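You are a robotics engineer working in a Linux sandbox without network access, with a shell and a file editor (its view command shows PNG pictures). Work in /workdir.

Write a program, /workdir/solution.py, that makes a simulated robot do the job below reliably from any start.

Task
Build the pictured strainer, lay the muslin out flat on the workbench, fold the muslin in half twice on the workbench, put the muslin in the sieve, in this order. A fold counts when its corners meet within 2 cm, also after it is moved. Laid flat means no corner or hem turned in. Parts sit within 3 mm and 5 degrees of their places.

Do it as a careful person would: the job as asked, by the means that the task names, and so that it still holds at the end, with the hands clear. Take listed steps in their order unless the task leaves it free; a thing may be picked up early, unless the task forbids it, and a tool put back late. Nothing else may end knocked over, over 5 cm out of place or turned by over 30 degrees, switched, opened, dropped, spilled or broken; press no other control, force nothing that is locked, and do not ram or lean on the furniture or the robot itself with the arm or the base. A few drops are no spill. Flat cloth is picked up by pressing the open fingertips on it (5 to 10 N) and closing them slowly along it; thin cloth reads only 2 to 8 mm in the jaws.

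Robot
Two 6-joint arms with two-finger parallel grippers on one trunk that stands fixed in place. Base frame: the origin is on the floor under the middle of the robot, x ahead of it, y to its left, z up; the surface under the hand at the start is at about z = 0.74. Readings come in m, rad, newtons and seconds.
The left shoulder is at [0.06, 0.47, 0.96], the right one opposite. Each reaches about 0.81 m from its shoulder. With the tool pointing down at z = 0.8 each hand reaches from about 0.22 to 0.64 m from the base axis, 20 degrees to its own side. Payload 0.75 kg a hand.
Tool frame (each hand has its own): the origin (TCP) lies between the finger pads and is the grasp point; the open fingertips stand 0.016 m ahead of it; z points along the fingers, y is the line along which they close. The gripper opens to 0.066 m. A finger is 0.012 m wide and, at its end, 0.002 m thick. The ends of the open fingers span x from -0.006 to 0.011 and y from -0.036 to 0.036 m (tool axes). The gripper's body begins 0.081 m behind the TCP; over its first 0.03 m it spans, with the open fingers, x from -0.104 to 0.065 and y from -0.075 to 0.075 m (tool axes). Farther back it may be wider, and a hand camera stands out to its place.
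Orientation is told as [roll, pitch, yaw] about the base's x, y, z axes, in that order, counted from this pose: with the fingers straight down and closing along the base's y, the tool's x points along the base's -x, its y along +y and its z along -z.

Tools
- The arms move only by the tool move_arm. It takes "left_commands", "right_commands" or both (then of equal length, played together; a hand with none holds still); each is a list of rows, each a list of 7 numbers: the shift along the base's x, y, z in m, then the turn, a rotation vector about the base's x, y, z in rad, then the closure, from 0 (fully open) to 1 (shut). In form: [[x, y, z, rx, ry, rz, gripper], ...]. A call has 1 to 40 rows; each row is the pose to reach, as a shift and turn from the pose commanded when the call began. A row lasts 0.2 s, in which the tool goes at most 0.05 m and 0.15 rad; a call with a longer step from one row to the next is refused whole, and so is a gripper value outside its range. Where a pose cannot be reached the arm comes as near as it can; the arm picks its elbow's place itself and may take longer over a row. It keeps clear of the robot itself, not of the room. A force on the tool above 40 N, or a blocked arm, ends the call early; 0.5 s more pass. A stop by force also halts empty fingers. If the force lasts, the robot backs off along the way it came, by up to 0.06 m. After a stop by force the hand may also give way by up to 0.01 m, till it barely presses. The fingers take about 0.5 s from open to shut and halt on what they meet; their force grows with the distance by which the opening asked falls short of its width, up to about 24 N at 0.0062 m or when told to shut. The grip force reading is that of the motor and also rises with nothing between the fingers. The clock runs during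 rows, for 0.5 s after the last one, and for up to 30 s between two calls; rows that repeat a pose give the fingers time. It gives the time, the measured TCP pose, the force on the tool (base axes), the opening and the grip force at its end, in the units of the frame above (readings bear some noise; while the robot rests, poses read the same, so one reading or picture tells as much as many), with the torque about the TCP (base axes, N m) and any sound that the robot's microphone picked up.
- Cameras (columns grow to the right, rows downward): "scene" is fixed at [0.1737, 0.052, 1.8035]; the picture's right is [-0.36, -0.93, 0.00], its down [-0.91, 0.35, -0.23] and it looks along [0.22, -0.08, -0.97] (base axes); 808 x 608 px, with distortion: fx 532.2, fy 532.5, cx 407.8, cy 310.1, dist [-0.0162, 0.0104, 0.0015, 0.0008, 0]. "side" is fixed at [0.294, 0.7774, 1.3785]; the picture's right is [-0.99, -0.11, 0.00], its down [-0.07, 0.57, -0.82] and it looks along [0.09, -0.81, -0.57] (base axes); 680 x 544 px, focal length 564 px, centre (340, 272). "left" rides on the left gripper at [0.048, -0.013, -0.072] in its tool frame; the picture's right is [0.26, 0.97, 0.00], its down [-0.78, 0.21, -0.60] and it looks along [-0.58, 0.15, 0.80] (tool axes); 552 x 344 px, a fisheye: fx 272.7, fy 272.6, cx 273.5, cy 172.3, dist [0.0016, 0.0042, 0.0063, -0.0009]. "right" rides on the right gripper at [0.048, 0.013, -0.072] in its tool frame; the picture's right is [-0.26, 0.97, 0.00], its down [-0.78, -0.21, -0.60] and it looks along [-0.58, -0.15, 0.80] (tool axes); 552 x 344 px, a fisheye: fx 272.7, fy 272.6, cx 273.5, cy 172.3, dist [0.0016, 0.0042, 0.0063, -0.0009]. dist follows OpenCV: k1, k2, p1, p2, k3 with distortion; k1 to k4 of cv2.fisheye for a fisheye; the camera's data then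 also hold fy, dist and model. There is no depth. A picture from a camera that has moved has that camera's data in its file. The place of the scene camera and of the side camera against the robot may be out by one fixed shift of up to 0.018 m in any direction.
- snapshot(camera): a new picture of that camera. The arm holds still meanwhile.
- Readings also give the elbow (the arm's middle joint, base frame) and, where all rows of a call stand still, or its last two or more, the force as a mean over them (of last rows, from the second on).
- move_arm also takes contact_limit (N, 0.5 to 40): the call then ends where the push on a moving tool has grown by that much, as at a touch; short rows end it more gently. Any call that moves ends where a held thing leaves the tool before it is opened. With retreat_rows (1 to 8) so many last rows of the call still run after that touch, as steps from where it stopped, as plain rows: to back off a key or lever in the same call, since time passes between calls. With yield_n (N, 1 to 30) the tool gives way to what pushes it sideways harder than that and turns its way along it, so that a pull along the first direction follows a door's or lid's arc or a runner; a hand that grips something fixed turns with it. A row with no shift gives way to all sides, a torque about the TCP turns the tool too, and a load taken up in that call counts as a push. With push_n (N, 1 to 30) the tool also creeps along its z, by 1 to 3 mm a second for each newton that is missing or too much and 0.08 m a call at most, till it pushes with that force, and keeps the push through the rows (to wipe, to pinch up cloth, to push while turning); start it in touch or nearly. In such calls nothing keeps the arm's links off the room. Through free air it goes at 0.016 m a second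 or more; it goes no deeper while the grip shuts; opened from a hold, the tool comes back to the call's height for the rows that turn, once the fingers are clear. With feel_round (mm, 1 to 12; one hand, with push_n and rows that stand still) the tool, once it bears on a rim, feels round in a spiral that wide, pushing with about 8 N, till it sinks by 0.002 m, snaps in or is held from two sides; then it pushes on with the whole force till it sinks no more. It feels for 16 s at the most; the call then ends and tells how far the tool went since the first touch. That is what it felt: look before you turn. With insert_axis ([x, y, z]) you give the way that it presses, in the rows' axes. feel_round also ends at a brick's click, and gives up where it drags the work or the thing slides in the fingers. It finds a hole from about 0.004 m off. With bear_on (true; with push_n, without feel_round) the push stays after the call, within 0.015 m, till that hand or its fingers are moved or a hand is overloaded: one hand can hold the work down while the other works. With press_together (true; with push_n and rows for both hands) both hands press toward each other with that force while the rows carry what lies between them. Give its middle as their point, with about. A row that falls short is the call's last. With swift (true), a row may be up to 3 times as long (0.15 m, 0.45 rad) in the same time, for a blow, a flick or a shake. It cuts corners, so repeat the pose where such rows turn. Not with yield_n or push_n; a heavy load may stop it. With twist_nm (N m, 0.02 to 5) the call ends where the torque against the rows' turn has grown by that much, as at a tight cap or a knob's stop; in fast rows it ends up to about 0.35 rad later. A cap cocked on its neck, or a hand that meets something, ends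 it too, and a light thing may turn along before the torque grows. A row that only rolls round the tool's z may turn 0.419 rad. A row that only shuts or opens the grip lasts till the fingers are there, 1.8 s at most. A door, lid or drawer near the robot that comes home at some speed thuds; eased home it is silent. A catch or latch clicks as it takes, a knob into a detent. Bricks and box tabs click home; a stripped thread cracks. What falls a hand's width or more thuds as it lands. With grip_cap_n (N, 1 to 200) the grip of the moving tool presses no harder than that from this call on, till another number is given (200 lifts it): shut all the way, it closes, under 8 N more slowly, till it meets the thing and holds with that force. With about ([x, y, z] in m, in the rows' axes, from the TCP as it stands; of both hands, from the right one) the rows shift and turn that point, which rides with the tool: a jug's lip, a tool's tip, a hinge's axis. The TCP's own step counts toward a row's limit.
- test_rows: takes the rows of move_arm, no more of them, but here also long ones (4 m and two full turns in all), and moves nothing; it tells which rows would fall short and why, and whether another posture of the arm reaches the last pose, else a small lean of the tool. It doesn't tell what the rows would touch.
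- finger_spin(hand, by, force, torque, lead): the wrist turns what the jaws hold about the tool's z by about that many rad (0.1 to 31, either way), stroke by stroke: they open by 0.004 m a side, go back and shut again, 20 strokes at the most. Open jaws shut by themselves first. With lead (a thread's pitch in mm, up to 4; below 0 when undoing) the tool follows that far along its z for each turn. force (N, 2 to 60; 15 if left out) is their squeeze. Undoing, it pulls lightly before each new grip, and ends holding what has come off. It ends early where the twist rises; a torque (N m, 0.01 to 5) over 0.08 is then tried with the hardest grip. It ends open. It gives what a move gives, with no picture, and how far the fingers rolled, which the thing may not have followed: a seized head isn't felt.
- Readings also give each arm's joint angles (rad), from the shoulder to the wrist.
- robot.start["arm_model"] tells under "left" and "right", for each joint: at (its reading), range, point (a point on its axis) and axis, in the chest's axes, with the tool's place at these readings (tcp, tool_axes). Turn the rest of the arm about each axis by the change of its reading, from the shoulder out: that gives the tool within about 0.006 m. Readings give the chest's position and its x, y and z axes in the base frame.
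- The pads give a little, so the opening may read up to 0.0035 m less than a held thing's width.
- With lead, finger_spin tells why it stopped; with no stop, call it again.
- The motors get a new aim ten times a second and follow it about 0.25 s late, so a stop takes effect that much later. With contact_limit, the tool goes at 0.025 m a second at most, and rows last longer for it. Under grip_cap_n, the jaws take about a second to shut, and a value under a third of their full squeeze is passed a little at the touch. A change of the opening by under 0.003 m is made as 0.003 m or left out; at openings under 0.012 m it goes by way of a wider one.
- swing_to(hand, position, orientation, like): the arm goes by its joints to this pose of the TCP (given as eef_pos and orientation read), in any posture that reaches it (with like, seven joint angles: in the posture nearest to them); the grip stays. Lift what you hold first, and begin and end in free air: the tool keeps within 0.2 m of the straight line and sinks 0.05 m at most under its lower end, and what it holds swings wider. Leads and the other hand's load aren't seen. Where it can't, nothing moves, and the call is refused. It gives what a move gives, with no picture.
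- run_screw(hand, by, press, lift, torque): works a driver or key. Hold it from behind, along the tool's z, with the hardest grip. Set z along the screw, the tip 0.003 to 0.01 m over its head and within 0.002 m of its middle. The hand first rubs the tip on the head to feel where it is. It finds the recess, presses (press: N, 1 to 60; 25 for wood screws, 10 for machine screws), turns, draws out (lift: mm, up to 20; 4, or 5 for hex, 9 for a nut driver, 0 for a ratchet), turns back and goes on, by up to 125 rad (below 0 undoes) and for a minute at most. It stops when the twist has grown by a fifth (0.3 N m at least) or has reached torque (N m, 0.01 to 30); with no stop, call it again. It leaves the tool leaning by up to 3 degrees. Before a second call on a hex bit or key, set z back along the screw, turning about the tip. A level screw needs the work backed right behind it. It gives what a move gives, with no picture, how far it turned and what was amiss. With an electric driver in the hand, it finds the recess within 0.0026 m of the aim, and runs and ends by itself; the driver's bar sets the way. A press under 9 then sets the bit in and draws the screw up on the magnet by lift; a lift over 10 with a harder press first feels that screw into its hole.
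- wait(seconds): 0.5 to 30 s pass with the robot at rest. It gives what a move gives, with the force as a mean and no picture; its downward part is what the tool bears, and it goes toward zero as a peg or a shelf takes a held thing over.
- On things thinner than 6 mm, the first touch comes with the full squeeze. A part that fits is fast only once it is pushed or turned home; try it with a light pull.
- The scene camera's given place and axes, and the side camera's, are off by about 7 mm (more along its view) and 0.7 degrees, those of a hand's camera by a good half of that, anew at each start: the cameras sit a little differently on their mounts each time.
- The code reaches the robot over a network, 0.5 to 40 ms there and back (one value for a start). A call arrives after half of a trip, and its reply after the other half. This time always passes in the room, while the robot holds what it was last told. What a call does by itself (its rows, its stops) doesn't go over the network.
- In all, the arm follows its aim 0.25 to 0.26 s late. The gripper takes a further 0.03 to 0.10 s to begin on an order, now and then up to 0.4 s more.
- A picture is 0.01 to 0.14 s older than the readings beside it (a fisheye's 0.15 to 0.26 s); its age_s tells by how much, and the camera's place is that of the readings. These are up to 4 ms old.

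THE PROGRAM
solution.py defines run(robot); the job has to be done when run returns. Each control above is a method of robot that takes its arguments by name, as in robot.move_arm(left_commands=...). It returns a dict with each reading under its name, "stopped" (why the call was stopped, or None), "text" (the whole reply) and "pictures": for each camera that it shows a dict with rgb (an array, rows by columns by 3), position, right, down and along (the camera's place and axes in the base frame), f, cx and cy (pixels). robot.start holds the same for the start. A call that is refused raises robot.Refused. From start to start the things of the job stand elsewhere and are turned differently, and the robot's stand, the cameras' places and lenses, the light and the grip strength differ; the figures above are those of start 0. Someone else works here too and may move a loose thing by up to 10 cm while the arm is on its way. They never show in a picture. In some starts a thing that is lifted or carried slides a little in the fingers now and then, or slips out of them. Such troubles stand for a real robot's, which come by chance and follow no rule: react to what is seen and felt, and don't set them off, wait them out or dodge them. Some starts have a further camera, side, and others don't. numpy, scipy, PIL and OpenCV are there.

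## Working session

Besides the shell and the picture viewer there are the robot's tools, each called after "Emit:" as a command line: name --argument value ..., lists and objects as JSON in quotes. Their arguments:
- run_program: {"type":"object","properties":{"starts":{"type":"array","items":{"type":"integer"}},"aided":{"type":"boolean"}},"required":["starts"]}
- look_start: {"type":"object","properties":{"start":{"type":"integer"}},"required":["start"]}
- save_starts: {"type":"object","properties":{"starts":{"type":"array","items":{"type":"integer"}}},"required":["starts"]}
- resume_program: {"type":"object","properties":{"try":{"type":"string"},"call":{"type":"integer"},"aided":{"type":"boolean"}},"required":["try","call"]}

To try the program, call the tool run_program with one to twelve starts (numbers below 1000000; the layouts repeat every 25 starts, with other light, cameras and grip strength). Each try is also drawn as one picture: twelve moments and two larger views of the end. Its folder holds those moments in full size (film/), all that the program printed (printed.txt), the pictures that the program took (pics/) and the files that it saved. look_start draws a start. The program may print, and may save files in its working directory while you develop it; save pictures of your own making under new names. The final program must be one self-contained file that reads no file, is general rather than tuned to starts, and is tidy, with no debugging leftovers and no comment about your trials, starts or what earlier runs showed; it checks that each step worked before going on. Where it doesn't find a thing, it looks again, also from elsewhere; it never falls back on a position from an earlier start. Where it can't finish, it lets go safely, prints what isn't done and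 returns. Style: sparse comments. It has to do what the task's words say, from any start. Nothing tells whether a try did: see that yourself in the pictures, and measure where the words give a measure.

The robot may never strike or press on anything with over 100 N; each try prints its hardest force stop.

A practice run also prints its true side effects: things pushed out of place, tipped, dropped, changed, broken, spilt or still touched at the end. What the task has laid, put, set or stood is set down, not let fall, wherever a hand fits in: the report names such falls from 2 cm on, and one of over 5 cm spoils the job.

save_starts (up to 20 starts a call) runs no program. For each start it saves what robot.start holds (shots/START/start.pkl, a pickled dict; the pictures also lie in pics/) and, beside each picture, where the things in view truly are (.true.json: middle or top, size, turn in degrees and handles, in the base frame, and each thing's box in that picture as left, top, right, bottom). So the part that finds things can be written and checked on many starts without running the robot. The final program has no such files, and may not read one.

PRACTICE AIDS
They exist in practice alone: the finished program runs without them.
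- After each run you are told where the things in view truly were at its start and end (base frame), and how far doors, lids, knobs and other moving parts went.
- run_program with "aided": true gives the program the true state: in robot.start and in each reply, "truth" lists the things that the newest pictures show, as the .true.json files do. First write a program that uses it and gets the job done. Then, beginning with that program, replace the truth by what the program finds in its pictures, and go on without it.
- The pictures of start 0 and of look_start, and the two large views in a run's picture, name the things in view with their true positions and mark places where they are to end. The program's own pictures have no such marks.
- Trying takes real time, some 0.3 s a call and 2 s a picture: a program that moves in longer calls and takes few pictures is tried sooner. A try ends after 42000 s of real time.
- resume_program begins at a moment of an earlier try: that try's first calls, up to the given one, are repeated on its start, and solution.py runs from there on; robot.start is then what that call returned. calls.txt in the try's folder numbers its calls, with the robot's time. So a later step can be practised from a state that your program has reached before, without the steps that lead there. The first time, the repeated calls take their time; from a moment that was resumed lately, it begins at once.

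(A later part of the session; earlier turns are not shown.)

```bash
cd /workdir; cat src/reach.py src/cloth.py src/fold.py src/exp10.py src/dev.py
```

```text
# The hand as boxes in the tool's frame: fingers, knuckles, rail, both camera mounts and wrist.
HAND_BOXES = np.array([[[-0.011, -0.024, -0.025], [0.011, 0.024, -0.005]], [[-0.022, -0.05, -0.081], [0.022, 0.05, -0.03]],
                       [[-0.037, -0.075, -0.115], [0.037, 0.075, -0.081]], [[0.0, -0.028, -0.1], [0.066, 0.028, -0.06]],
                       [[-0.108, -0.03, -0.14], [0.0, 0.03, -0.078]], [[-0.04, -0.045, -0.24], [0.04, 0.045, -0.115]]])
HAND_CORNERS = np.array([[box[i, 0], box[j, 1], box[k, 2]] for box in HAND_BOXES for i in (0, 1) for j in (0, 1) for k in (0, 1)])


def tilted(yaw, tilt):
    """Orientations with the fingers turned by yaw about the vertical and then swung out by the level vector tilt."""
    yaw, tilt = np.atleast_1d(yaw), np.atleast_2d(tilt)
    return rot(at(tilt[:, ::-1] * [1, -1], 0.0)) @ rot(yaw[:, None] * UP) @ DOWN


def yaw_and_tilt(T):
    tilt = unit(T[:2, 2]) * np.arccos(np.clip(-T[2, 2], -1, 1))
    return heading(DOWN @ tilted(0.0, tilt)[0].T @ -T[:3, 0]), tilt


def clearance(T, points):
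    """How far a hand stays from the bench and from some points."""
    local = apply(inv(T), points[norm(points - T[:3, 3]) < 0.3])[:, None]
    gaps = norm(np.maximum(np.maximum(HAND_BOXES[:, 0] - local, local - HAND_BOXES[:, 1]), 0))
    return min(gaps.min(initial=1.0), apply(T, HAND_CORNERS[8:])[:, 2].min() - BENCH + 0.004)


class Hands:
    """Leads the fingertips along paths, turning and leaning the hands as reach and obstacles demand."""

    def __init__(self, rig, obstacles):
        self.rig, self.obstacles = rig, obstacles

    def stance(self, arm, tip, yaw, tilt, level=False, last=None, freedom=1.2):
        """The workable pose nearest to the one asked for, and by how much it falls short of the place."""
        bearing = arm.bearing(tip)
        yaws = yaw + np.arange(-freedom, freedom + 0.01, 0.1)
        yaws = yaws[np.abs(yaws - bearing) < 2.6]
        if level:
            yaws, leans = (g.ravel() for g in np.meshgrid(yaws, np.arange(-0.95, 0.96, 0.05)))
            tilts = toward(yaws).T * leans[:, None]
        else:
            tilts = np.vstack([tilt, *(lean * toward(bearing + np.arange(-0.9, 0.91, 0.15)).T for lean in np.arange(0.1, 1.55, 0.08))])
            tilts = np.vstack([tilts, tilt + 0.1 * toward(np.arange(8) * np.pi / 4).T] + ([last[1]] if last else []))
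            yaws, tilts = np.repeat(yaws[::2], len(tilts)), np.tile(tilts, (len(yaws[::2]), 1))
        R = tilted(yaws, tilts)
        pads = tip - TIP * R[:, :, 2] + 0.005 * np.abs(R[:, 2, :1]) * UP
        wrist = pads - R @ (PAD + [0, 0, HAND]) - arm.shoulder
        out, high = norm(wrist[:, :2]), wrist[:, 2]
        short = np.maximum(out - np.sqrt(np.maximum(0.596 ** 2 - high ** 2, 0)), 0)
        cost = np.abs(yaws - yaw) + norm(tilts - tilt) + 100 * short
        if last:
            cost += 0.5 * np.abs(yaws - last[0]) + 0.7 * norm(tilts - last[1])
        usable = np.arctan2(out - short, high) - np.arccos(np.minimum(np.hypot(out - short, high) / (UPPER + FORE), 1)) < HIGH[1] + KINK
        best = None
        for i in np.flatnonzero(usable)[np.argsort(cost[usable])][:600]:
            T = frame(R[i], pads[i] - short[i] * at(unit(wrist[i, :2]), 0.0))
            if arm.reaches(T):
                room = clearance(T, self.obstacles)
                if best is None or room > best[0] + 0.001:
                    best = room, T, short[i]
                if room > 0.008:
                    break
        if best is None:
            raise Failure('a place is out of reach')
        return best[1], best[2] + max(0.003 - best[0], 0) * 10

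    def travel(self, routes, step=0.04, **options):
        """Each route lists places for the fingertips and ends in a pose; the hands turn evenly on the way."""
        routes = {arm: (np.array([arm.tip, *places, apply(T, [0, 0, TIP])]), T) for arm, (places, T) in routes.items()}
        spans = np.max([norm(np.diff(places, axis=0)) for places, _ in routes.values()], 0) + 1e-6
        marks = np.r_[0, np.cumsum(spans)]
        times = np.concatenate([np.linspace(a, b, int(np.ceil((b - a) / 0.05)) + 1)[1:] for a, b in zip(marks, marks[1:])])[:-1]
        paths = {}
        for arm, (places, goal) in routes.items():
            (first, tilt0), (final, tilt1) = yaw_and_tilt(arm.pose), yaw_and_tilt(goal)
            first, final = (arm.bearing(p) + wrap(a - arm.bearing(p)) for a, p in ((first, places[0]), (final, places[-1])))
            paths[arm], last = [], (first, tilt0)
            for t in times:
                share = np.clip(1.3 * t / marks[-1] - 0.1, 0, 1)
                tip = np.array([np.interp(t, marks, c) for c in places.T])
                T, _ = self.stance(arm, tip, first + share * (final - first), tilt0 + share * (tilt1 - tilt0), last=last)
                yaw, tilt = yaw_and_tilt(T)
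                last = last[0] + wrap(yaw - last[0]), tilt
                paths[arm].append(T)
            paths[arm].append(goal)
        return self.rig.move(paths, step, **options)


SIDE = 0.26


def cross(a, b):
    return a[..., 0] * b[..., 1] - a[..., 1] * b[..., 0]


def creamy(view):
    """How much each pixel looks like the muslin rather than the bench, the wood or the robot."""
    a, b, light = tints(view).transpose(2, 0, 1)
    return ramp(a, 0.04, 0.18) * ramp(a - 0.5 * b, 0.44, 0.36) * ramp(light - 3 * b, -1.1, -0.7)


class Corner:
    """A point of a silhouette with the direction into the cloth, the angle the line turns by, and how true a corner it looks."""

    def __init__(self, p, inward, turn=np.pi / 2, trueness=1.0):
        self.p, self.inward, self.turn, self.trueness = p, inward, turn, trueness


class Patch:
    """The muslin's silhouette on the bench, as a closed line of evenly spaced points."""

    STEP = 0.001

    def __init__(self, plan, mask):
        self.plan, self.mask = plan, mask
        self.area = mask.sum() * plan.step ** 2
        rim = max(cv2.findContours(mask.astype(np.uint8), cv2.RETR_EXTERNAL, cv2.CHAIN_APPROX_NONE)[0], key=len)[:, 0]
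        rim = ndimage.gaussian_filter1d(plan.world(rim), 1.5, axis=0, mode='wrap')
        rim = np.vstack([rim, rim[:1]])
        run = np.r_[0, np.cumsum(norm(np.diff(rim, axis=0)))]
        marks = np.arange(0, run[-1], self.STEP)
        self.rim = np.stack([np.interp(marks, run, rim[:, k]) for k in (0, 1)], -1)
        if cross(self.rim, np.roll(self.rim, -1, 0)).sum() < 0:
            self.rim = self.rim[::-1]
        self.middle = plan.world(np.argwhere(mask).mean(0)[::-1])

    def corners(self, span=0.02, least=0.55):
        n = int(span / self.STEP)
        back, ahead = np.roll(self.rim, n, 0) - self.rim, np.roll(self.rim, -n, 0) - self.rim
        turn = np.arctan2(cross(-back, ahead), np.sum(-back * ahead, -1))
        found = []
        for i in np.flatnonzero((turn == ndimage.maximum_filter1d(turn, 2 * n - 5, mode='wrap')) & (turn > least)):
            inward = unit(unit(back[i]) + unit(ahead[i]))
            near = self.rim[(i + np.arange(-45, 46)) % len(self.rim)] - self.rim[i]
            wedge = np.abs(near @ inward - np.abs(cross(near, inward))) / np.sqrt(2)
            found.append(Corner(self.rim[i], inward, turn[i], float(np.exp(-wedge.mean() / 0.005))))
        return found

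    def box(self):
        """Corners of the least rectangle round the silhouette, anticlockwise."""
        points = cv2.boxPoints(cv2.minAreaRect(np.float32(self.rim * 1000))).astype(float) / 1000
        return points if cross(points[1] - points[0], points[2] - points[1]) > 0 else points[::-1]


INSET = 0.008


class Folder:
    def __init__(self, job):
        self.job, self.rig = job, job.rig
        self.left, self.right = job.rig.arms
        self.bench = job.board @ inv(BOARD_FROM_STAND)
        self.yaw = heading(self.bench[:, 0])
        self.ahead, self.leftward = self.bench[:2, 0], self.bench[:2, 1]
        self.plan = Plan(self.bench[:2, 3] + [-0.34, -0.66], self.bench[:2, 3] + [0.28, -0.02], 0.001)
        self.near, self.far, self.edge, self.end = -0.232, 0.17, -0.12, -0.55
        u, w = self.local(self.plan.grid()).transpose(2, 0, 1)
        self.zone = (u > self.near) & (u < self.far) & (w < self.edge) & (w > self.end)
        self.hands = Hands(self.rig, self.obstacles())
        self.side = SIDE
        self.home = self.choose_home()

    def world(self, uw):
        return apply(self.bench, at(uw, 0.0))[..., :2]

    def local(self, xy):
        return apply(inv(self.bench), at(xy, 0.0))[..., :2]

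    def obstacles(self):
        tall = SEAT - BOARD + SIEVE_TALL
        strainer = [square(SIEVE, z, STEP, n=16).points for z in (tall, tall - 0.024, tall - 0.048, 0.02)]
        strainer += [[[a * 0.1, b * 0.1, z] for a in (-1, 1) for b in (-1, 1) for z in np.arange(0.03, 0.11, 0.015)]]
        around = [line([self.near, self.end, 0.045], [self.far, self.end, 0.045], UP, STEP, 30).points,
                  line([-0.18, -0.06, 0.012], [-0.18, 0.18, 0.012], UP, STEP, 16).points]
        around += [line([self.far + 0.02 + 0.3 * z, self.end, z], [self.far + 0.02 + 0.3 * z, 0.1, z], UP, STEP, 40).points for z in (0.05, 0.12, 0.19, 0.26)]
        trunk = line([0.16, -0.7, 0.83], [0.16, 0.3, 0.83], UP, STEP, 60).points
        return np.vstack([apply(self.job.stand, np.vstack(strainer)), apply(self.bench, np.vstack(around)), trunk])

    def choose_home(self):
        """Where the muslin's near left corner is to lie, so that both hands get to their places."""
        u, w = np.meshgrid(np.arange(self.near + 0.018, -0.16, 0.004), np.arange(self.end + self.side + 0.06, self.edge - 0.022, 0.004))
        A = self.world(np.stack([u, w], -1).reshape(-1, 2))
        needs = ((self.left, 0, 0.72), (self.left, self.side * self.ahead, 0.8), (self.left, -0.5 * self.side * self.leftward, 0.775),
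                 (self.right, self.side * self.ahead, 0.7))
        spare = np.min([reach - norm(A + d - arm.shoulder[:2]) for arm, d, reach in needs], 0)
        return A[np.argmax(np.minimum(spare, 0.01) - 0.1 * norm(A - self.world([-0.19, -0.19])))]

    def see(self, tag=''):
        view = self.rig.look(None, tag)
        mask = (self.plan.draw(view, BENCH + 0.003, creamy(view)) > 0.5) & self.zone
        mask = cv2.morphologyEx(mask.astype(np.uint8), cv2.MORPH_OPEN, np.ones((3, 3), np.uint8))
        labels, n = ndimage.label(mask)
        if n == 0:
            return None
        return Patch(self.plan, ndimage.binary_fill_holes(labels == 1 + np.argmax(np.bincount(labels.ravel())[1:])))

    def see_corner(self, arm, corner):
        """The corner as the hand's camera shows it from close above, or None."""
        view, plan = self.rig.look(arm, 'above'), Plan(corner.p - 0.06, corner.p + 0.06, 0.0005)
        blind = plan.draw(view, BENCH + 0.002, 1 - fingers(view)) == 0
        mask = (plan.draw(view, BENCH + 0.002, creamy(view)) > 0.5) & ~blind
        labels, n = ndimage.label(cv2.morphologyEx(mask.astype(np.uint8), cv2.MORPH_OPEN, np.ones((3, 3), np.uint8)))
        if n == 0:
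            return None
        patch = Patch(plan, labels == 1 + np.argmax(np.bincount(labels.ravel())[1:]))
        room = ndimage.distance_transform_edt(~blind) * plan.step
        found = [c for c in patch.corners(0.012, 0.4) if norm(c.p - corner.p) < 0.02 and c.inward @ corner.inward > 0.5
                 and sample(room.astype(np.float32), plan.cell(c.p)[None, None])[0, 0] > 0.002]
        best = min(found, key=lambda c: norm(c.p - corner.p) - 0.01 * c.turn, default=None)
        return best and Corner(best.p, unit(best.inward + corner.inward), corner.turn, corner.trueness)

    def posture(self, arm, xy, height, closing=None, level=False):
        """A pose with the fingertips over a place, closing along a direction if it can, and leaning away from the other hand."""
        bearing = arm.bearing(xy)
        facing = heading(toward(bearing) - 0.5 * arm.side * self.leftward)
        yaw = bearing if closing is None else facing + wrap(heading(closing) - np.pi / 2 - facing, np.pi)
        tilt = 0.45 * toward(yaw)
        return self.hands.stance(arm, at(xy, BENCH + height), yaw, tilt, level)[0]

    def grasp(self, arm, corner, closing, depth):
        """Pose for pinching a corner with the outer finger just off it, and the closing line's direction into the cloth."""
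        n = corner.inward
        closing = toward(arm.bearing(corner.p) + np.pi / 2) if closing is None else closing
        closing = toward(heading(n) + np.clip(wrap(heading(closing) - heading(n), np.pi), -0.8, 0.8))
        T = self.posture(arm, corner.p + 0.013 * n, 0, closing, True)
        e = T[:2, 1] * np.sign(T[:2, 1] @ n + 1e-9)
        share = min(e @ n / 0.7, 1)
        p = corner.p + (0.017 - 0.008 * share + depth) * n + 0.006 * share * e
        return shifted(T, at(p - apply(T, [0, 0, TIP])[:2], 0.0)), share * e

    def pinch(self, corners, closing=None, depth=0.0, follow=1.0):
        """Pinches a corner with each hand; gives the hands that hold cloth."""
        rig, gap = self.rig, 0.034 + 1.5 * depth
        grasps = {arm: self.grasp(arm, c, closing, depth) for arm, c in corners.items()}
        over = {arm: shifted(T, 0.035 * UP - 0.025 * at(T[:2, 2], 0.0)) for arm, (T, _) in grasps.items()}
        self.hands.travel({arm: ([at(arm.tip, max(arm.tip[2], BENCH + 0.06)), at(T[:2, 3], BENCH + 0.08)], T) for arm, T in over.items()}, 0.048, grip=0.0)
        for arm, corner in corners.items():
            seen = self.see_corner(arm, corner)
            print('   corner', arm.name, seen and (seen.p - corner.p) * 1000, round(corner.turn, 2), round(corner.trueness, 2), 'ang', round(np.degrees(np.arccos(min(abs(grasps[arm][0][:2, 1] @ corner.inward), 1)))))
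            grasps[arm] = self.grasp(arm, seen or corner, closing, depth)
        rig.move({arm: [shifted(T, 0.02 * UP), shifted(T, 0.004 * UP)] for arm, (T, _) in grasps.items()}, 0.02, grip=1 - gap / GAPE)
        push = np.r_[0, 0.5, np.ones(9), 0.3][:, None] * -7.0 * UP
        shut = np.r_[0, 0, 0, np.linspace(0, 1, 7)[1:], 1, 1, 1]
        rig.play({arm: [shifted(T, at(follow * s * gap / 2 * e, 0.0)) for s in shut] for arm, (T, e) in grasps.items()},
                 {arm: 1 - (1 - shut) * gap / GAPE for arm in grasps}, {arm: push for arm in grasps})
        if any(arm.grip < 1 for arm in grasps):
            rig.jaws({arm: 0 for arm in grasps}, 2)
        print('   pinch', [(arm.name, round(arm.width * 1000, 1), (arm.p - T[:3, 3]) * 1000) for arm, (T, _) in grasps.items()])
        for arm in grasps: rig.look(arm, 'pinched')
        return [arm for arm in grasps if arm.width > 0.0008]

    def take(self, corners, closing=None, depth=0.0):
        for more in (0.0, 0.004, 0.009):
            held = self.pinch(corners, closing, depth + more, 1.0 if more == 0 else 0.3)
            corners = {arm: c for arm, c in corners.items() if arm not in held}
            if not corners:
                return True
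            self.let_go(*corners)
        return False

    def let_go(self, *arms):
        self.rig.jaws({arm: 0.018 for arm in arms}, 2)
        self.rig.move({arm: [shifted(arm.pose, 0.012 * UP), shifted(arm.pose, 0.06 * UP - 0.03 * at(arm.pose[:2, 2], 0.0))] for arm in arms}, 0.025)

    def withdraw(self, *arms):
        spots = {self.left: self.world([-0.27, 0.02]), self.right: self.world([-0.17, -0.6])}
        self.hands.travel({arm: ([at(arm.tip, max(arm.tip[2], BENCH + 0.1))], self.posture(arm, spots[arm], 0.24)) for arm in arms}, 0.048)

    def lead(self, starts, way, track, closing, step=0.04, **options):
        """Leads each hand along a track of distances from its start along a way, and heights."""
        routes = {}
        for arm, p in starts.items():
            places = [at(p + d * way, BENCH + h) for d, h in track]
            routes[arm] = places[:-1], self.posture(arm, places[-1][:2], track[-1][1], closing)
        return self.hands.travel(routes, step, **options)

    def hoist(self, places, height, closing):
        """Lifts the held cloth to hang over some places, and lets it come to rest."""
        routes = {arm: ([at(arm.tip, BENCH + 0.03), at(0.7 * arm.tip[:2] + 0.3 * p, BENCH + 0.75 * height)], self.posture(arm, p, height, closing))
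                  for arm, p in places.items()}
        self.hands.travel(routes, 0.035, rest=3)
        return all(arm.width > 0.0008 for arm in places)

    def lay(self, ends, way, length, drag=0.03):
        """Draws hanging cloth out on the bench along a way, until the hands are at their ends."""
        if not self.hoist({arm: p - (length + drag) * way for arm, p in ends.items()}, length + 0.025, way):
            return False
        self.see('hang');side(self.rig);report(self, 'hang')
        self.lead(ends, way, [(-length - drag + 0.01, length + 0.003), (-length + 0.015, length - 0.025), (-0.3 * length, 0.33 * length),
                              (-0.02, 0.015), (0, 0.004)], way, 0.03)
        return all(arm.width > 0.0008 for arm in ends)

    def drape(self, ends, way, length, thickness):
        """Lays the lower half of hanging cloth from the ends along a way, and the upper half back on it."""
        if not self.hoist({arm: p - 0.005 * way for arm, p in ends.items()}, length + 0.02, way):
            return False
        self.see('hang');side(self.rig);report(self, 'hang')
        half = length / 2
        self.lead(ends, way, [(0.0, length), (0.025, length - 0.02), (half + 0.008, half - 0.004)], way, 0.025)
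        self.see('half');side(self.rig);report(self, 'half')
        print('     hem', (mus()[0][:, :2] - ends[self.left]) @ np.array([way, way[::-1] * [1, -1]]).T * 1000)
        self.lead(ends, way, [(0.6 * half, 0.65 * half), (0.02, 0.022), (INSET, thickness + 0.003)], way, 0.025)
        return all(arm.width > 0.0008 for arm in ends)

    def box_corners(self, patch):
        """Corners of a folded or flat cloth: near left, near right, far right, far left."""
        box = patch.box()
        box = np.roll(box, -np.argmax(box @ (self.leftward - self.ahead)), 0)
        out = []
        for k, p in enumerate(box):
            inward = unit(unit(box[k - 1] - p) + unit(box[(k + 1) % 4] - p))
            out.append(Corner(patch.rim[np.argmin(patch.rim @ inward)], inward))
        return out, box

    def flatness(self, patch):
        corners, box = self.box_corners(patch)
        sides = norm(box - np.roll(box, 1, 0))
        return patch.area / self.side ** 2, sides[:2], norm(box - [c.p for c in corners])

    def bring_home(self, corner):
        """Lays the cloth out from a corner at the left hand's place."""
        way = -toward(self.yaw - 0.9)
        if self.take({self.right: corner}):
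            self.lay({self.right: self.home}, way, 1.38 * self.side, 0.02)
        self.let_go(self.right)
        self.withdraw(self.right)

    def spread(self, first, second):
        span = max(self.side - 2 * INSET, min(norm(first.p - second.p) - 0.025, 1.3 * self.side))
        if self.take({self.left: first, self.right: second}):
            self.lay({self.left: self.home, self.right: self.home - span * self.leftward}, -self.ahead, self.side - 0.01)
        report(self, 'laid')
        self.let_go(self.left, self.right)
        self.withdraw(self.left, self.right)

def run(robot):
    job=Job(robot);rig=job.rig
    quick(job)
    f=Folder(job);L,R=rig.arms
    print('home',f.local(f.home))
    patch=f.see('start')
    f.bring_home(max(patch.corners(),key=lambda c:c.trueness+0.2*c.turn+3*norm(c.p-patch.middle)))
    last=None
    for it in range(5):
        patch=f.see('state');report(f,'state')
        area,sides,gaps=f.flatness(patch);print('  flat',area,sides,gaps*1000)
        if area>0.92 and gaps.max()<0.016: break
        cs=patch.corners()
        A=min(cs,key=lambda c:norm(c.p-f.home))
        if area>0.8: A,B=f.box_corners(patch)[0][:2]
        else:
            B=max(cs,key=lambda c:-abs(norm(c.p-A.p)-0.26)/0.04+1.5*c.trueness+0.3*min(c.turn,1.5)-(0 if last is None else 2*(norm(c.p-last)<0.05)))
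        f.spread(A,B)
        last=f.home-0.25*f.leftward
    else: return
    print('FLAT AT',rig.clock)
    (A,B,C,D),box=f.box_corners(patch)
    if not f.take({L:A,R:D},f.leftward): return
    f.drape({L:f.home+INSET*f.ahead,R:f.home+(f.side-INSET)*f.ahead},-f.leftward,f.side-0.01,0.002)
    f.let_go(L,R);f.withdraw(L,R)
    patch=f.see('fold1');report(f,'fold1');print('  flat',f.flatness(patch))
    (A,B,C,D),box=f.box_corners(patch)
    if not f.take({L:A,R:B},f.ahead,0.005): return
    w=norm(box[0]-box[1])
    f.drape({L:f.home-INSET*f.leftward,R:f.home-(w-INSET)*f.leftward},f.ahead,f.side-0.014,0.005)
    f.let_go(L,R);f.withdraw(L,R)
    patch=f.see('fold2');report(f,'fold2');print('  flat',f.flatness(patch))


import pickle, os
np.set_printoptions(linewidth=200, suppress=True, precision=4)
LOG=[]
KNOWN={}
def print(*a):
    with open('log.txt','a') as f: f.write(' '.join(str(x) for x in a)+'\n')
def note_truth(T):
    legs=[t for t in T if t['name']=='bamboo leg']
    if legs: KNOWN['legs']=legs
    KNOWN.update({t['name']:t for t in T[::-1]})
_look=Rig.look
def look(self,arm=None,tag=''):
    name=arm.name if arm else 'scene'
    r=self.robot.snapshot(camera=name);T=r.get('truth') or []
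    if not KNOWN: note_truth(self.robot.start.get('truth') or [])
    note_truth(T)
    view=View(r['pictures'][name])
    if arm: view.pose=arm.pose@arm.mount
    elif self.scene_pose is not None: view.pose=self.scene_pose
    import sys
    tag=tag or sys._getframe(1).f_code.co_name
    LOG.append(1);view.number=len(LOG);view.truth=T
    state={a.name:dict(pose=a.pose,q=a.q,errors=a.errors,mount=a.mount,width=a.width) for a in self.arms}
    pickle.dump((name,tag,dict(r['pictures'][name],pose=view.pose,state=state,calls=CALLS[0]),T),open('snap%03d.pkl'%len(LOG),'wb'))
    return view
Rig.look=look
def side(rig,tag=''):
    try: r=rig.robot.snapshot(camera='side')
    except rig.robot.Refused: return
    LOG.append(1);pickle.dump(('side',tag,r['pictures']['side'],r.get('truth') or []),open('snap%03d.pkl'%len(LOG),'wb'))
CALLS=[0]
_take=Rig.take
def take(self,reply):
    self.clock=reply['clock']
    if reply['stopped']: print('   STOP',round(reply['clock'],1),reply['stopped'])
    return _take(self,reply)
Rig.take=take
def save_state(job,name='state.pkl'):
    pickle.dump(dict(arms={a.name:(a.errors,a.mount,a.nominal) for a in job.rig.arms},scene=job.rig.scene_pose,stand=job.stand,board=job.board,known=KNOWN),open(name,'wb'))
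def load_state(job,name):
    d=pickle.load(open(name,'rb'))
    for a in job.rig.arms: a.errors,a.mount,a.nominal=d['arms'][a.name]
    job.rig.scene_pose,job.stand,job.board=d['scene'],d['stand'],d['board'];KNOWN.update(d['known'])
def true_stand():
    s=KNOWN['drip stand'];return level([*s['centre'][:2],np.radians(s['yaw']+90)],BOARD)
def dev_leg(b,view,corner):
    if 'legs' not in KNOWN: return ''
    S=true_stand();want=np.array([corner[0]*SOCKET,corner[1]*SOCKET,SOCKET_FLOOR+LEG/2])
    d,t=min(((apply(inv(S),t['centre'])-want,t['tilt']) for t in KNOWN['legs']),key=lambda x:norm(x[0]))
    return 'TRUE',(d*1000).round(1),t
def dev_sieve(b,view):
    t=[t for t in view.truth if t['name']=='sieve' and 'centre' in t]
    if not t: return ''
    t=t[0];S=true_stand()
    return 'TRUE',(apply(inv(S),t['centre'])*1000).round(1),t['tilt'],wrap(t['yaw']-KNOWN['drip stand']['yaw'],90),t['foot_top_z']

def start_no():
    import re
    return int(re.search(r'start(\d+)',os.getcwd())[1])
def quick(job):
    name=f'/workdir/states/{start_no()}.pkl'
    if os.path.exists(name): load_state(job,name);job.park()
    else: job.calibrate();save_state(job)
def mus():
    m=KNOWN['muslin'];return np.array(m['own_corners']),m.get('lies_open')
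def report(f,tag):
    c,o=mus();print(tag,round(f.rig.clock),'open',o,*[(a.name[0],(norm(c-a.tip)*1000).round(),round(a.width*1000,1)) for a in f.rig.arms if a.width<0.02],'sides',(norm(c-np.roll(c,1,0))*1000).round())
```

```bash
cd /workdir; cat src/parts.py src/job.py src/build.py src/exp5.py
```

```text
BOARD = BENCH + 0.008
SOCKET, SOCKET_TOP = 0.0884, 0.0293
SOCKET_FLOOR = 0.006
LEG, LEG_BODY, LEG_RADIUS = 0.125, 0.105, 0.01
SIEVE, SIEVE_TALL, SIEVE_WALL, MESH = 0.1065, 0.048, 0.009, 0.024
ROOM = Plan([0.16, -0.8], [0.84, 0.8], 0.004)


def level(x, z=0.0):
    return frame(rotz(x[2]), [x[0], x[1], z])


def flat(T):
    return np.array([T[0, 3], T[1, 3], heading(T[:, 0])])


def stand_outline():
    hole, ring = circle([SOCKET, SOCKET, SOCKET_TOP], 0.0105, RISE), circle([SOCKET, SOCKET, SOCKET_TOP], 0.0168, RISE)
    ring.out *= -1
    rings = [o.moved(quarter(k)) for k in range(4) for o in (hole, ring)]
    return Outline.join(rings + [square(0.1061, 0.0046, RISE, 0.035, 16), square(0.0702, 0.0463, RIDGE, 0.022, 16)])


def board_outline():
    u, w, z = 0.156, 0.2365, 0.0102
    rack = [[-0.1465, 0.058, z], [-0.1465, -0.178, z], [-0.1065, -0.178, z], [-0.1065, 0.058, z]]
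    return Outline.join([line([-u, -w, 0], [-u, w, 0], [-1, 0, 0], STEP, 30), line([-u, -w, 0], [u, -w, 0], [0, -1, 0], STEP, 24),
                         line([u, -w, 0], [u, 0, 0], [1, 0, 0], STEP, 16), line([-u, w, 0], [0.07 - u, w, 0], [0, 1, 0], STEP, 12),
                         line(rack[0], rack[1], [-1, 0, 0], RISE, 20), line(rack[1], rack[2], [0, -1, 0], RISE, 5),
                         line(rack[2], rack[3], [1, 0, 0], RISE, 20), line(rack[3], rack[0], [0, 1, 0], RISE, 5)])


def sieve_outline(eye):
    """Edges of a sieve that stands on the origin, as seen from an eye."""
    parts, inner = [], SIEVE - SIEVE_WALL
    for k in range(4):
        out = apply(inv(quarter(k)), eye)[0]
        edges = [(SIEVE, SIEVE_TALL), (inner, SIEVE_TALL)] + [(SIEVE - 0.001, 0.0)] * int(out > SIEVE + 0.04)
        edges += [(inner, MESH)] * int(out < inner - 0.08)
        parts += [line([half, 0.005 - half, z], [half, half - 0.005, z], [1, 0, 0], STEP, 30).moved(quarter(k)) for half, z in edges]
    return Outline.join(parts)


def leg_outline(eye):
    """Edges of a leg that stands on the origin, as seen from an eye."""
    parts = []
    for radius, low, high, n in ((LEG_RADIUS, 0.014, 0.058, 22), (LEG_RADIUS, 0.072, LEG_BODY, 20), (0.005, 0.107, 0.116, 8)):
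        for s in (-1, 1):
            out = at(toward(heading(eye) + s * np.arccos(min(radius / norm(eye[:2]), 1))), 0.0)
            parts.append(line(radius * out + low * UP, radius * out + high * UP, out, STEP, n))
    top = circle(LEG_BODY * UP, LEG_RADIUS, STEP, 36)
    return Outline.join(parts + [top[top.out[:, :2] @ unit(eye[:2]) > -0.6]])


def cover(view, points, mask=None):
    """Adds the hull of some points to a mask."""
    mask = np.zeros((view.h, view.w), np.uint8) if mask is None else mask
    hull = cv2.convexHull(np.clip(view.project(points), -3000, 3000).astype(np.int32))
    cv2.fillConvexPoly(mask, hull, 1)
    cv2.polylines(mask, [hull], True, 1, 5)
    return mask


def leg_hull(T):
    return apply(T, np.vstack([circle(z * UP, LEG_RADIUS + 0.001, STEP, 12).points for z in (0, 0.06, LEG)]))


def settle_on(view, outline, T, sigma, grid, hidden=None, reaches=(4, 3, 2)):
    """Pose of an outline near T, and the share of its edges in view that agree. The search starts from a grid of nudges."""
    axes = [np.arange(-span, span + 1e-9, step) for span, step in grid]
    x = np.stack(np.meshgrid(*axes), -1).reshape(-1, 6)
    poses = np.tile(np.eye(4), (len(x), 1, 1))
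    poses[:, :3, :3], poses[:, :3, 3] = rot(x[:, 3:]), x[:, :3]
    base = inv(view.pose) @ T
    best = x[np.argmax(sweep(view, base @ poses, outline[::2], hidden))]
    x, _, found = refine([(view, outline, hidden, lambda x: base @ nudge(x))], best, sigma, reaches)
    px, _, visible = trace(view, base @ nudge(x), outline)
    if hidden is not None:
        visible &= sample(hidden, px[None])[0] == 0
    return T @ nudge(x), len(found[0][0]) / max(visible.sum(), 0.25 * len(outline))


STAND_EDGES, BOARD_EDGES = stand_outline(), board_outline()


def tints(view):
    """Redness, blueness and brightness of each pixel, counted from those of the green bench."""
    if not hasattr(view, 'tint'):
        log = np.log(cv2.GaussianBlur(view.rgb.astype(np.float32), (0, 0), 0.8) + 8)
        t = np.dstack([log[..., 0] - log[..., 1], log[..., 2] - log[..., 1], log[..., 1]])
        green = (t[..., 0] + t[..., 1] < -0.17) & (t[..., 0] < -0.05) & (t[..., 1] < 0.05) & (t[..., 2] > 4.0)
        view.tint = t - (np.median(t[green], 0) if green.sum() > 500 else np.float32([-0.2, -0.14, 5.0]))
    return view.tint


def ramp(value, low, high):
    return np.clip((value - low) / (high - low), 0, 1)


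def disc_mean(image, inner, outer):
    n = int(outer / ROOM.step) + 1
    r = np.hypot(*np.mgrid[-n:n + 1, -n:n + 1]) * ROOM.step
    kernel = ((r >= inner) & (r <= outer)).astype(np.float32)
    return cv2.filter2D(image.astype(np.float32), -1, kernel / kernel.sum(), borderType=cv2.BORDER_CONSTANT)


def peak(score):
    return ROOM.world(np.unravel_index(np.argmax(score), score.shape)[::-1])


def locate(view, outline, guess, z, span, turn, hidden=None, step=0.003):
    """Level pose of an outline near a guess, and the share of its edges that were seen."""
    shifts, turns = np.arange(-span, span + 1e-6, step), np.arange(-turn, turn + 1e-6, step * 10)
    grid = np.stack(np.meshgrid(shifts, shifts, turns), -1).reshape(-1, 3) + guess
    poses = np.tile(frame(np.eye(3), z * UP), (len(grid), 1, 1))
    poses[:, :3, :3], poses[:, :2, 3] = rot(grid[:, 2:] * UP), grid[:, :2]
    eye = inv(view.pose)
    best = grid[np.argmax(sweep(view, eye @ poses, outline[::3], hidden))]
    x, _, found = refine([(view, outline, hidden, lambda x: eye @ level(best + x, z))], np.zeros(3), [0.01, 0.01, 0.1], (3, 2, 2))
    return level(best + x, z), len(found[0][0]) / len(outline)


def upright(T):
    """The same square with its axes nearest to the robot's."""
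    x = flat(T)
    return level([x[0], x[1], wrap(x[2], np.pi / 2)], T[2, 3])


def find_stand(view):
    a, b, _ = ROOM.draw(view, BOARD + 0.03, tints(view)).transpose(2, 0, 1)
    steel = ramp(a, 0.05, 0.1) * ramp(a, 0.3, 0.24) * ramp(b, -0.05, 0.02)
    wood = ramp(a, 0.24, 0.3) * ramp(b, -0.5, -0.35)
    guess = peak(disc_mean(steel, 0, 0.06) * disc_mean(wood, 0.085, 0.12))
    T, seen = locate(view, STAND_EDGES, [*guess, 0], BOARD, 0.021, np.pi / 4)
    return upright(T), seen


def find_sieve(view, z=BOARD):
    a, b, _ = ROOM.draw(view, z + 0.035, tints(view)).transpose(2, 0, 1)
    straw = ramp(a, 0.22, 0.3) * ramp(b, -0.22, -0.32) * ramp(b, -0.85, -0.7)
    guess = peak(disc_mean(straw, 0, 0.11) - 0.5 * disc_mean(straw, 0.14, 0.16))
    T = level([*guess, 0], z)
    for span, turn in ((0.021, np.pi / 4), (0.012, 0.06)):
        T, seen = locate(view, sieve_outline(apply(inv(T), view.eye)), flat(T), z, span, turn, step=span / 7)
    return upright(T), seen


class Job:
    def __init__(self, robot):
        self.rig = Rig(robot)
        self.left, self.right = self.rig.arms
        self.stand = self.board = None

    def rest(self, arm):
        return frame(rotz(arm.side * 0.2) @ DOWN, [0.22, arm.side * 0.55, 1.1])

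    def park(self, *arms):
        arms = [arm for arm in arms or self.rig.arms if apart(arm.pose, self.rest(arm))[0] > 0.03 or not arm.synced]
        paths = {arm: [shifted(arm.pose, max(1.0 - arm.p[2], 0) * UP), self.rest(arm)] for arm in arms if arm.synced or arm.p[2] < 0.97}
        if paths:
            self.rig.move(paths, step=0.048)
        for arm in arms:
            if not arm.synced:
                self.rig.swing(arm, self.rest(arm))

    def calibrate(self):
        for _ in range(3):
            self.park()
            self.rig.scene_pose = None
            scene = self.rig.look()
            stand, seen = find_stand(scene)
            if seen < 0.45:
                continue
            survey = Survey(self.rig, scene, stand)
            for arm in self.rig.arms:
                good = survey.calibrate(arm)
                self.park(arm)
                if not good:
                    break
            else:
                self.stand, self.board = survey.part(0, survey.x), survey.part(1, survey.x)
                self.survey = survey
                return
        raise Failure('the drip stand was not found')


FIXED = (0, 1)
RACK = [(-0.126, w) for w in (-0.15, -0.09, -0.03, 0.03)]
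SEAT = BOARD + SOCKET_FLOOR + LEG_BODY


def leaning(p, yaw, lean):
    return frame(spin(2, yaw) @ spin(1, -lean) @ DOWN, p)


def least_lean(arm, places, rise):
    """The least lean with which a hand gets to places, each a point and a yaw, and rises from them."""
    for lean in np.arange(0, 0.85, 0.03):
        if all(arm.reaches(leaning(p + z * UP, yaw, lean), 0.04) for (p, yaw), up in zip(places, rise) for z in (-0.005, up)):
            return lean
    return np.inf


def plumb(T, p):
    """T stood upright at p by the least turn."""
    axis = np.cross(T[:3, 2], UP)
    return frame(rot(unit(axis) * np.arcsin(min(norm(axis), 1))) @ T[:3, :3], p)


class Builder:
    def __init__(self, job):
        self.job, self.rig = job, job.rig
        self.planted = []

    def socket(self, corner, stand=None):
        return apply(self.job.stand if stand is None else stand, [corner[0] * SOCKET, corner[1] * SOCKET, SOCKET_FLOOR])

    def see_leg(self, view, T, span):
        outline = leg_outline(apply(inv(T), view.eye))
        grid = [(span, 0.0015), (span, 0.0015), (0.002, 0.002), FIXED, FIXED, FIXED]
        return settle_on(view, outline, T, [0.01, 0.01, 0.0015, 0.006, 0.006, 1e-4], grid, fingers(view), (6, 4, 3, 2))

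    def see_held_leg(self, view, arm, held):
        """The leg's pose in the hand, where it may have slid or pivoted about the closing line."""
        pivot = frame(held[:3, :3], np.zeros(3))
        outline = leg_outline(apply(inv(arm.pose @ held), view.eye)).moved(inv(pivot) @ held)
        grid = [(0.004, 0.001), (0.001, 0.001), (0.016, 0.001), FIXED, (0.15, 0.03), FIXED]
        T, seen = settle_on(view, outline, arm.pose @ pivot, [0.003, 0.001, 0.008, 0.008, 0.05, 1e-4], grid, fingers(view), (5, 3, 2))
        return inv(arm.pose) @ T @ inv(pivot) @ held, seen

    def see_stand(self, view, hidden, span=0.006):
        for corner in self.planted:
            cover(view, leg_hull(frame(np.eye(3), self.socket(corner))), hidden)
        grid = [(span, 0.002), (span, 0.002), FIXED, FIXED, FIXED, (4 * span, 0.012)]
        return settle_on(view, STAND_EDGES, self.job.stand, [0.01, 0.01, 0.0015, 0.006, 0.006, 0.04], grid, hidden)

    def take_leg(self, arm, foot, lean):
        """Grips a standing leg and lifts it; gives its pose in the hand."""
        rig, yaw = self.rig, arm.bearing(foot)
        height = self.grip_height(lean)
        leg = frame(rotz(yaw), foot)
        rig.go(arm, shifted(leaning(foot + height * UP, yaw, lean), (LEG + 0.03 - height) * UP), step=0.048, grip=0.3)
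        for span in (0.012, 0.004):
            leg, seen = self.see_leg(rig.look(arm), leg, span)
            print('  leg seen', round(seen, 2), (leg[:3, 3] - foot) * 1000)
            if seen < 0.45:
                return None
            grasp = leaning(apply(leg, height * UP), yaw, lean)
            if apart(arm.pose, grasp)[0] > 0.001:
                rig.go(arm, shifted(grasp, max(arm.p[2] - grasp[2, 3], 0) * UP), grasp, step=0.025)
        rig.jaws({arm: 0}, 3)
        if not 0.014 < arm.width < 0.022:
            rig.jaws({arm: 0.046})
            return None
        held = inv(arm.pose) @ leg
        held[1, 3] = 0
        rig.go(arm, shifted(arm.pose, 0.025 * UP), step=0.012)
        return held

    def grip_height(self, lean):
        return 0.087 if lean < 0.3 else 0.05

    def plant_leg(self, arm, held, corner):
        rig, depth = self.rig, SOCKET_TOP - SOCKET_FLOOR
        turn = frame(rotz(arm.bearing(self.socket(corner)) - arm.bearing(arm.p)), np.zeros(3))
        leg = plumb(turn @ arm.pose @ held, self.socket(corner))
        clear = BOARD + 0.065 - (arm.pose @ held)[2, 3]
        rig.go(arm, shifted(arm.pose, clear * UP), shifted(leg, 0.06 * UP) @ inv(held), shifted(leg, (depth + 0.01) * UP) @ inv(held), step=0.04)
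        for attempt in range(6):
            for _ in range(4):
                view = rig.look(arm)
                if arm.width < 0.014:
                    return False
                held, seen = self.see_held_leg(view, arm, held)
                stand, sure = self.see_stand(view, cover(view, leg_hull(arm.pose @ held), fingers(view)))
                leg = plumb(arm.pose @ held, self.socket(corner, stand))
                off = (arm.pose @ held)[:3, 3] - leg[:3, 3]
                print('  hover', round(seen, 2), round(sure, 2), 'off', off * 1000, 'held', held[:3, 3] * 1000, 'tilt', np.degrees((arm.pose @ held)[:2, 2]), dev_leg(self, view, corner))
                if norm(off[:2]) < 0.0008 and depth < off[2] < depth + 0.006:
                    break
                rig.go(arm, shifted(leg, (depth + 0.003) * UP) @ inv(held), step=0.01)
            rig.go(arm, shifted(leg, (depth - 0.008) * UP) @ inv(held), step=0.004, touch=True)
            off = (arm.pose @ held)[:3, 3] - leg[:3, 3]
            print('  probe', off * 1000)
            if off[2] < depth - 0.004:
                break
            rig.go(arm, shifted(leg, (depth + 0.005) * UP) @ inv(held), step=0.01)
        else:
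            return False
        leg[:2, 3] += off[:2] / 2
        rig.go(arm, leg @ inv(held), step=0.006, touch=True)
        print('  down', ((arm.pose @ held)[:3, 3] - leg[:3, 3]) * 1000)
        r = rig.press({arm: leg @ inv(held)}, 4)
        print('  pressed', ((arm.pose @ held)[:3, 3] - leg[:3, 3]) * 1000, arm.force, dev_leg(self, rig.look(arm), corner), r['text'][-80:] if 'click' in r['text'] else '')
        rig.press({arm: arm.pose}, 0, 2)
        rig.jaws({arm: 0.046}, 2)
        rig.go(arm, shifted(arm.pose, (BOARD + LEG + 0.05 - arm.p[2]) * UP))
        self.job.stand = level(flat(stand), BOARD)
        self.planted.append(corner)
        return True

    def legs(self):
        rig, job = self.rig, self.job
        free = [apply(job.board, [*slot, 0]) for slot in RACK]
        for corner in ((1, -1), (1, 1), (-1, -1), (-1, 1)):
            options = []
            for arm in rig.arms:
                k = -1 if arm.side > 0 else 0
                places = [(p + 0.06 * UP, arm.bearing(p)) for p in (free[k], self.socket(corner))]
                options.append((least_lean(arm, places, (0.1, 0.08)) + 0.1 * (arm is rig.right), k, arm))
            lean, k, arm = min(options, key=lambda o: o[0])
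            lean -= 0.1 * (arm is rig.right)
            print('corner', corner, arm.name, round(lean, 2), rig.clock)
            job.park(rig.other(arm))
            held = self.take_leg(arm, free.pop(k), lean)
            if held is None or not self.plant_leg(arm, held, corner):
                raise Failure('leg')

    def see_sieve(self, view, T, grid, sigma, hidden):
        return settle_on(view, SIEVE_EDGES, T, sigma, grid, hidden, (6, 4, 3, 2))

    def sieve_grips(self, sieve):
        """Ways to carry the sieve by a wall: cost, arm, its pose in the sieve, and the sieve's pose on the legs."""
        seat = shifted(self.job.stand, (SEAT - BOARD) * UP)
        legs = np.array([self.socket(c)[:2] for c in self.planted])
        for arm in self.rig.arms:
            for wall in range(4):
                for yaw in (0, np.pi):
                    local = quarter(wall) @ frame(rotz(yaw), [0, SIEVE - SIEVE_WALL / 2, SIEVE_TALL - 0.003])
                    for k in range(4):
                        ends = [sieve @ local, seat @ quarter(k) @ local]
                        places = [(T[:3, 3], heading(T[:, 0])) for T in ends]
                        twist = [abs(wrap(a - arm.bearing(p))) for p, a in places]
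                        if max(twist) < 1.4 and norm(legs - ends[0][:2, 3]).min() > 0.11:
                            lean = least_lean(arm, places, (0.15, 0.04))
                            if np.isfinite(lean):
                                cost = lean + 0.1 * sum(twist) + 0.3 * abs(wrap(places[0][1] - places[1][1]))
                                yield cost, arm, local @ leaning(np.zeros(3), 0, lean), k

    def sieve(self):
        rig, job = self.rig, self.job
        job.park()
        sieve, seen = find_sieve(rig.look())
        cost, arm, local, k = min(self.sieve_grips(sieve), key=lambda o: o[0])
        print('sieve', seen, arm.name, cost, local[:3, 3], k, rig.clock)
        rig.go(arm, shifted(sieve @ local, 0.13 * UP), step=0.048, grip=0.45)
        level_sigma = [0.01, 0.01, 0.0015, 0.006, 0.006, 0.05]
        for span, height in ((0.01, 0.0), (0.002, 0.0)):
            view = rig.look(arm)
            new, seen = self.see_sieve(view, sieve, [(span, 0.001), (span, 0.001), FIXED, FIXED, FIXED, (3 * span, 0.006)], level_sigma, fingers(view))
            print('  seen', seen, (new - sieve)[:3, 3] * 1000, np.degrees(rotvec(new[:3, :3] @ sieve[:3, :3].T)))
            sieve = new
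            if apart(arm.pose, sieve @ local)[0] > 0.001:
                rig.go(arm, shifted(sieve @ local, max(arm.p[2] - (sieve @ local)[2, 3], 0) * UP), sieve @ local, step=0.025)
        rig.jaws({arm: 0}, 3)
        print('  width', arm.width)
        local = inv(sieve) @ arm.pose
        rig.go(arm, shifted(arm.pose, 0.03 * UP), shifted(arm.pose, 0.16 * UP), step=0.02)
        print('  lifted', arm.width, arm.force)
        watcher = rig.other(arm)
        post = peer(watcher, apply(job.stand, [-0.26, 0.2 * watcher.side, 0.26]), apply(job.stand, [0, 0, 0.07]))
        seat = shifted(job.stand, (SEAT - BOARD) * UP) @ quarter(k)
        rig.move({arm: [shifted(seat, 0.05 * UP) @ local], watcher: [post]}, step=0.04)

        def watch(span, held=True):
            view = rig.look(watcher)
            guess = arm.pose @ inv(local) if held else seat
            hidden = fingers(view)
            T, seen = self.see_sieve(view, guess, [(span, 0.002)] * 3 + [(3 * span, 0.015)] * 2 + [FIXED], [0.005] * 3 + [0.03] * 3, hidden)
            box = apply(T, np.vstack([square(SIEVE, z, STEP).points for z in (0, SIEVE_TALL)]))
            stand, sure = self.see_stand(view, cover(view, box, hidden), span)
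            E = inv(stand @ frame(rotz(k * np.pi / 2), (SEAT - BOARD) * UP)) @ T
            print('  watch', view.number, round(seen, 2), round(sure, 2), 'off', E[:3, 3] * 1000, np.degrees(rotvec(E[:3, :3])), dev_sieve(self, view))
            return T, T @ inv(E), apply(E, [[a * SOCKET, b * SOCKET, 0] for a in (-1, 1) for b in (-1, 1)]) - [[a * SOCKET, b * SOCKET, 0] for a in (-1, 1) for b in (-1, 1)]

        for attempt in range(5):
            for i in range(4):
                T, seat, off = watch(0.01 if attempt + i == 0 else 0.004)
                local = inv(T) @ arm.pose
                if norm(off[:, :2]).max() < 0.002 and np.ptp(off[:, 2]) < 0.004 and off[:, 2].max() < 0.03:
                    break
                rig.go(arm, shifted(seat, (0.032 if i == 0 and attempt == 0 else 0.025) * UP) @ local, step=0.01)
            rig.go(arm, shifted(seat, 0.005 * UP) @ local, step=0.005, touch=True)
            T, seat, off = watch(0.008)
            if off[:, 2].max() < 0.013:
                break
            rig.go(arm, shifted(seat, 0.03 * UP) @ local, step=0.01)
        local = inv(T) @ arm.pose
        rig.go(arm, shifted(seat, -0.002 * UP) @ local, step=0.005, touch=True)
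        watch(0.004)
        rig.press({arm: arm.pose}, 0, 1)
        rig.jaws({arm: 0.036}, 2)
        rig.go(arm, shifted(arm.pose, 0.08 * UP))
        watch(0.006, False)
        job.park()
        print('  end', dev_sieve(self, rig.look()))
        side(rig)


def run(robot):
    job=Job(robot);rig=job.rig
    job.calibrate()
    save_state(job)
    b=Builder(job)
    try:
        b.legs()
        b.sieve()
    except Failure as e: print('FAIL',e)
    save_state(job,'built.pkl')
    print('end',rig.clock)
```

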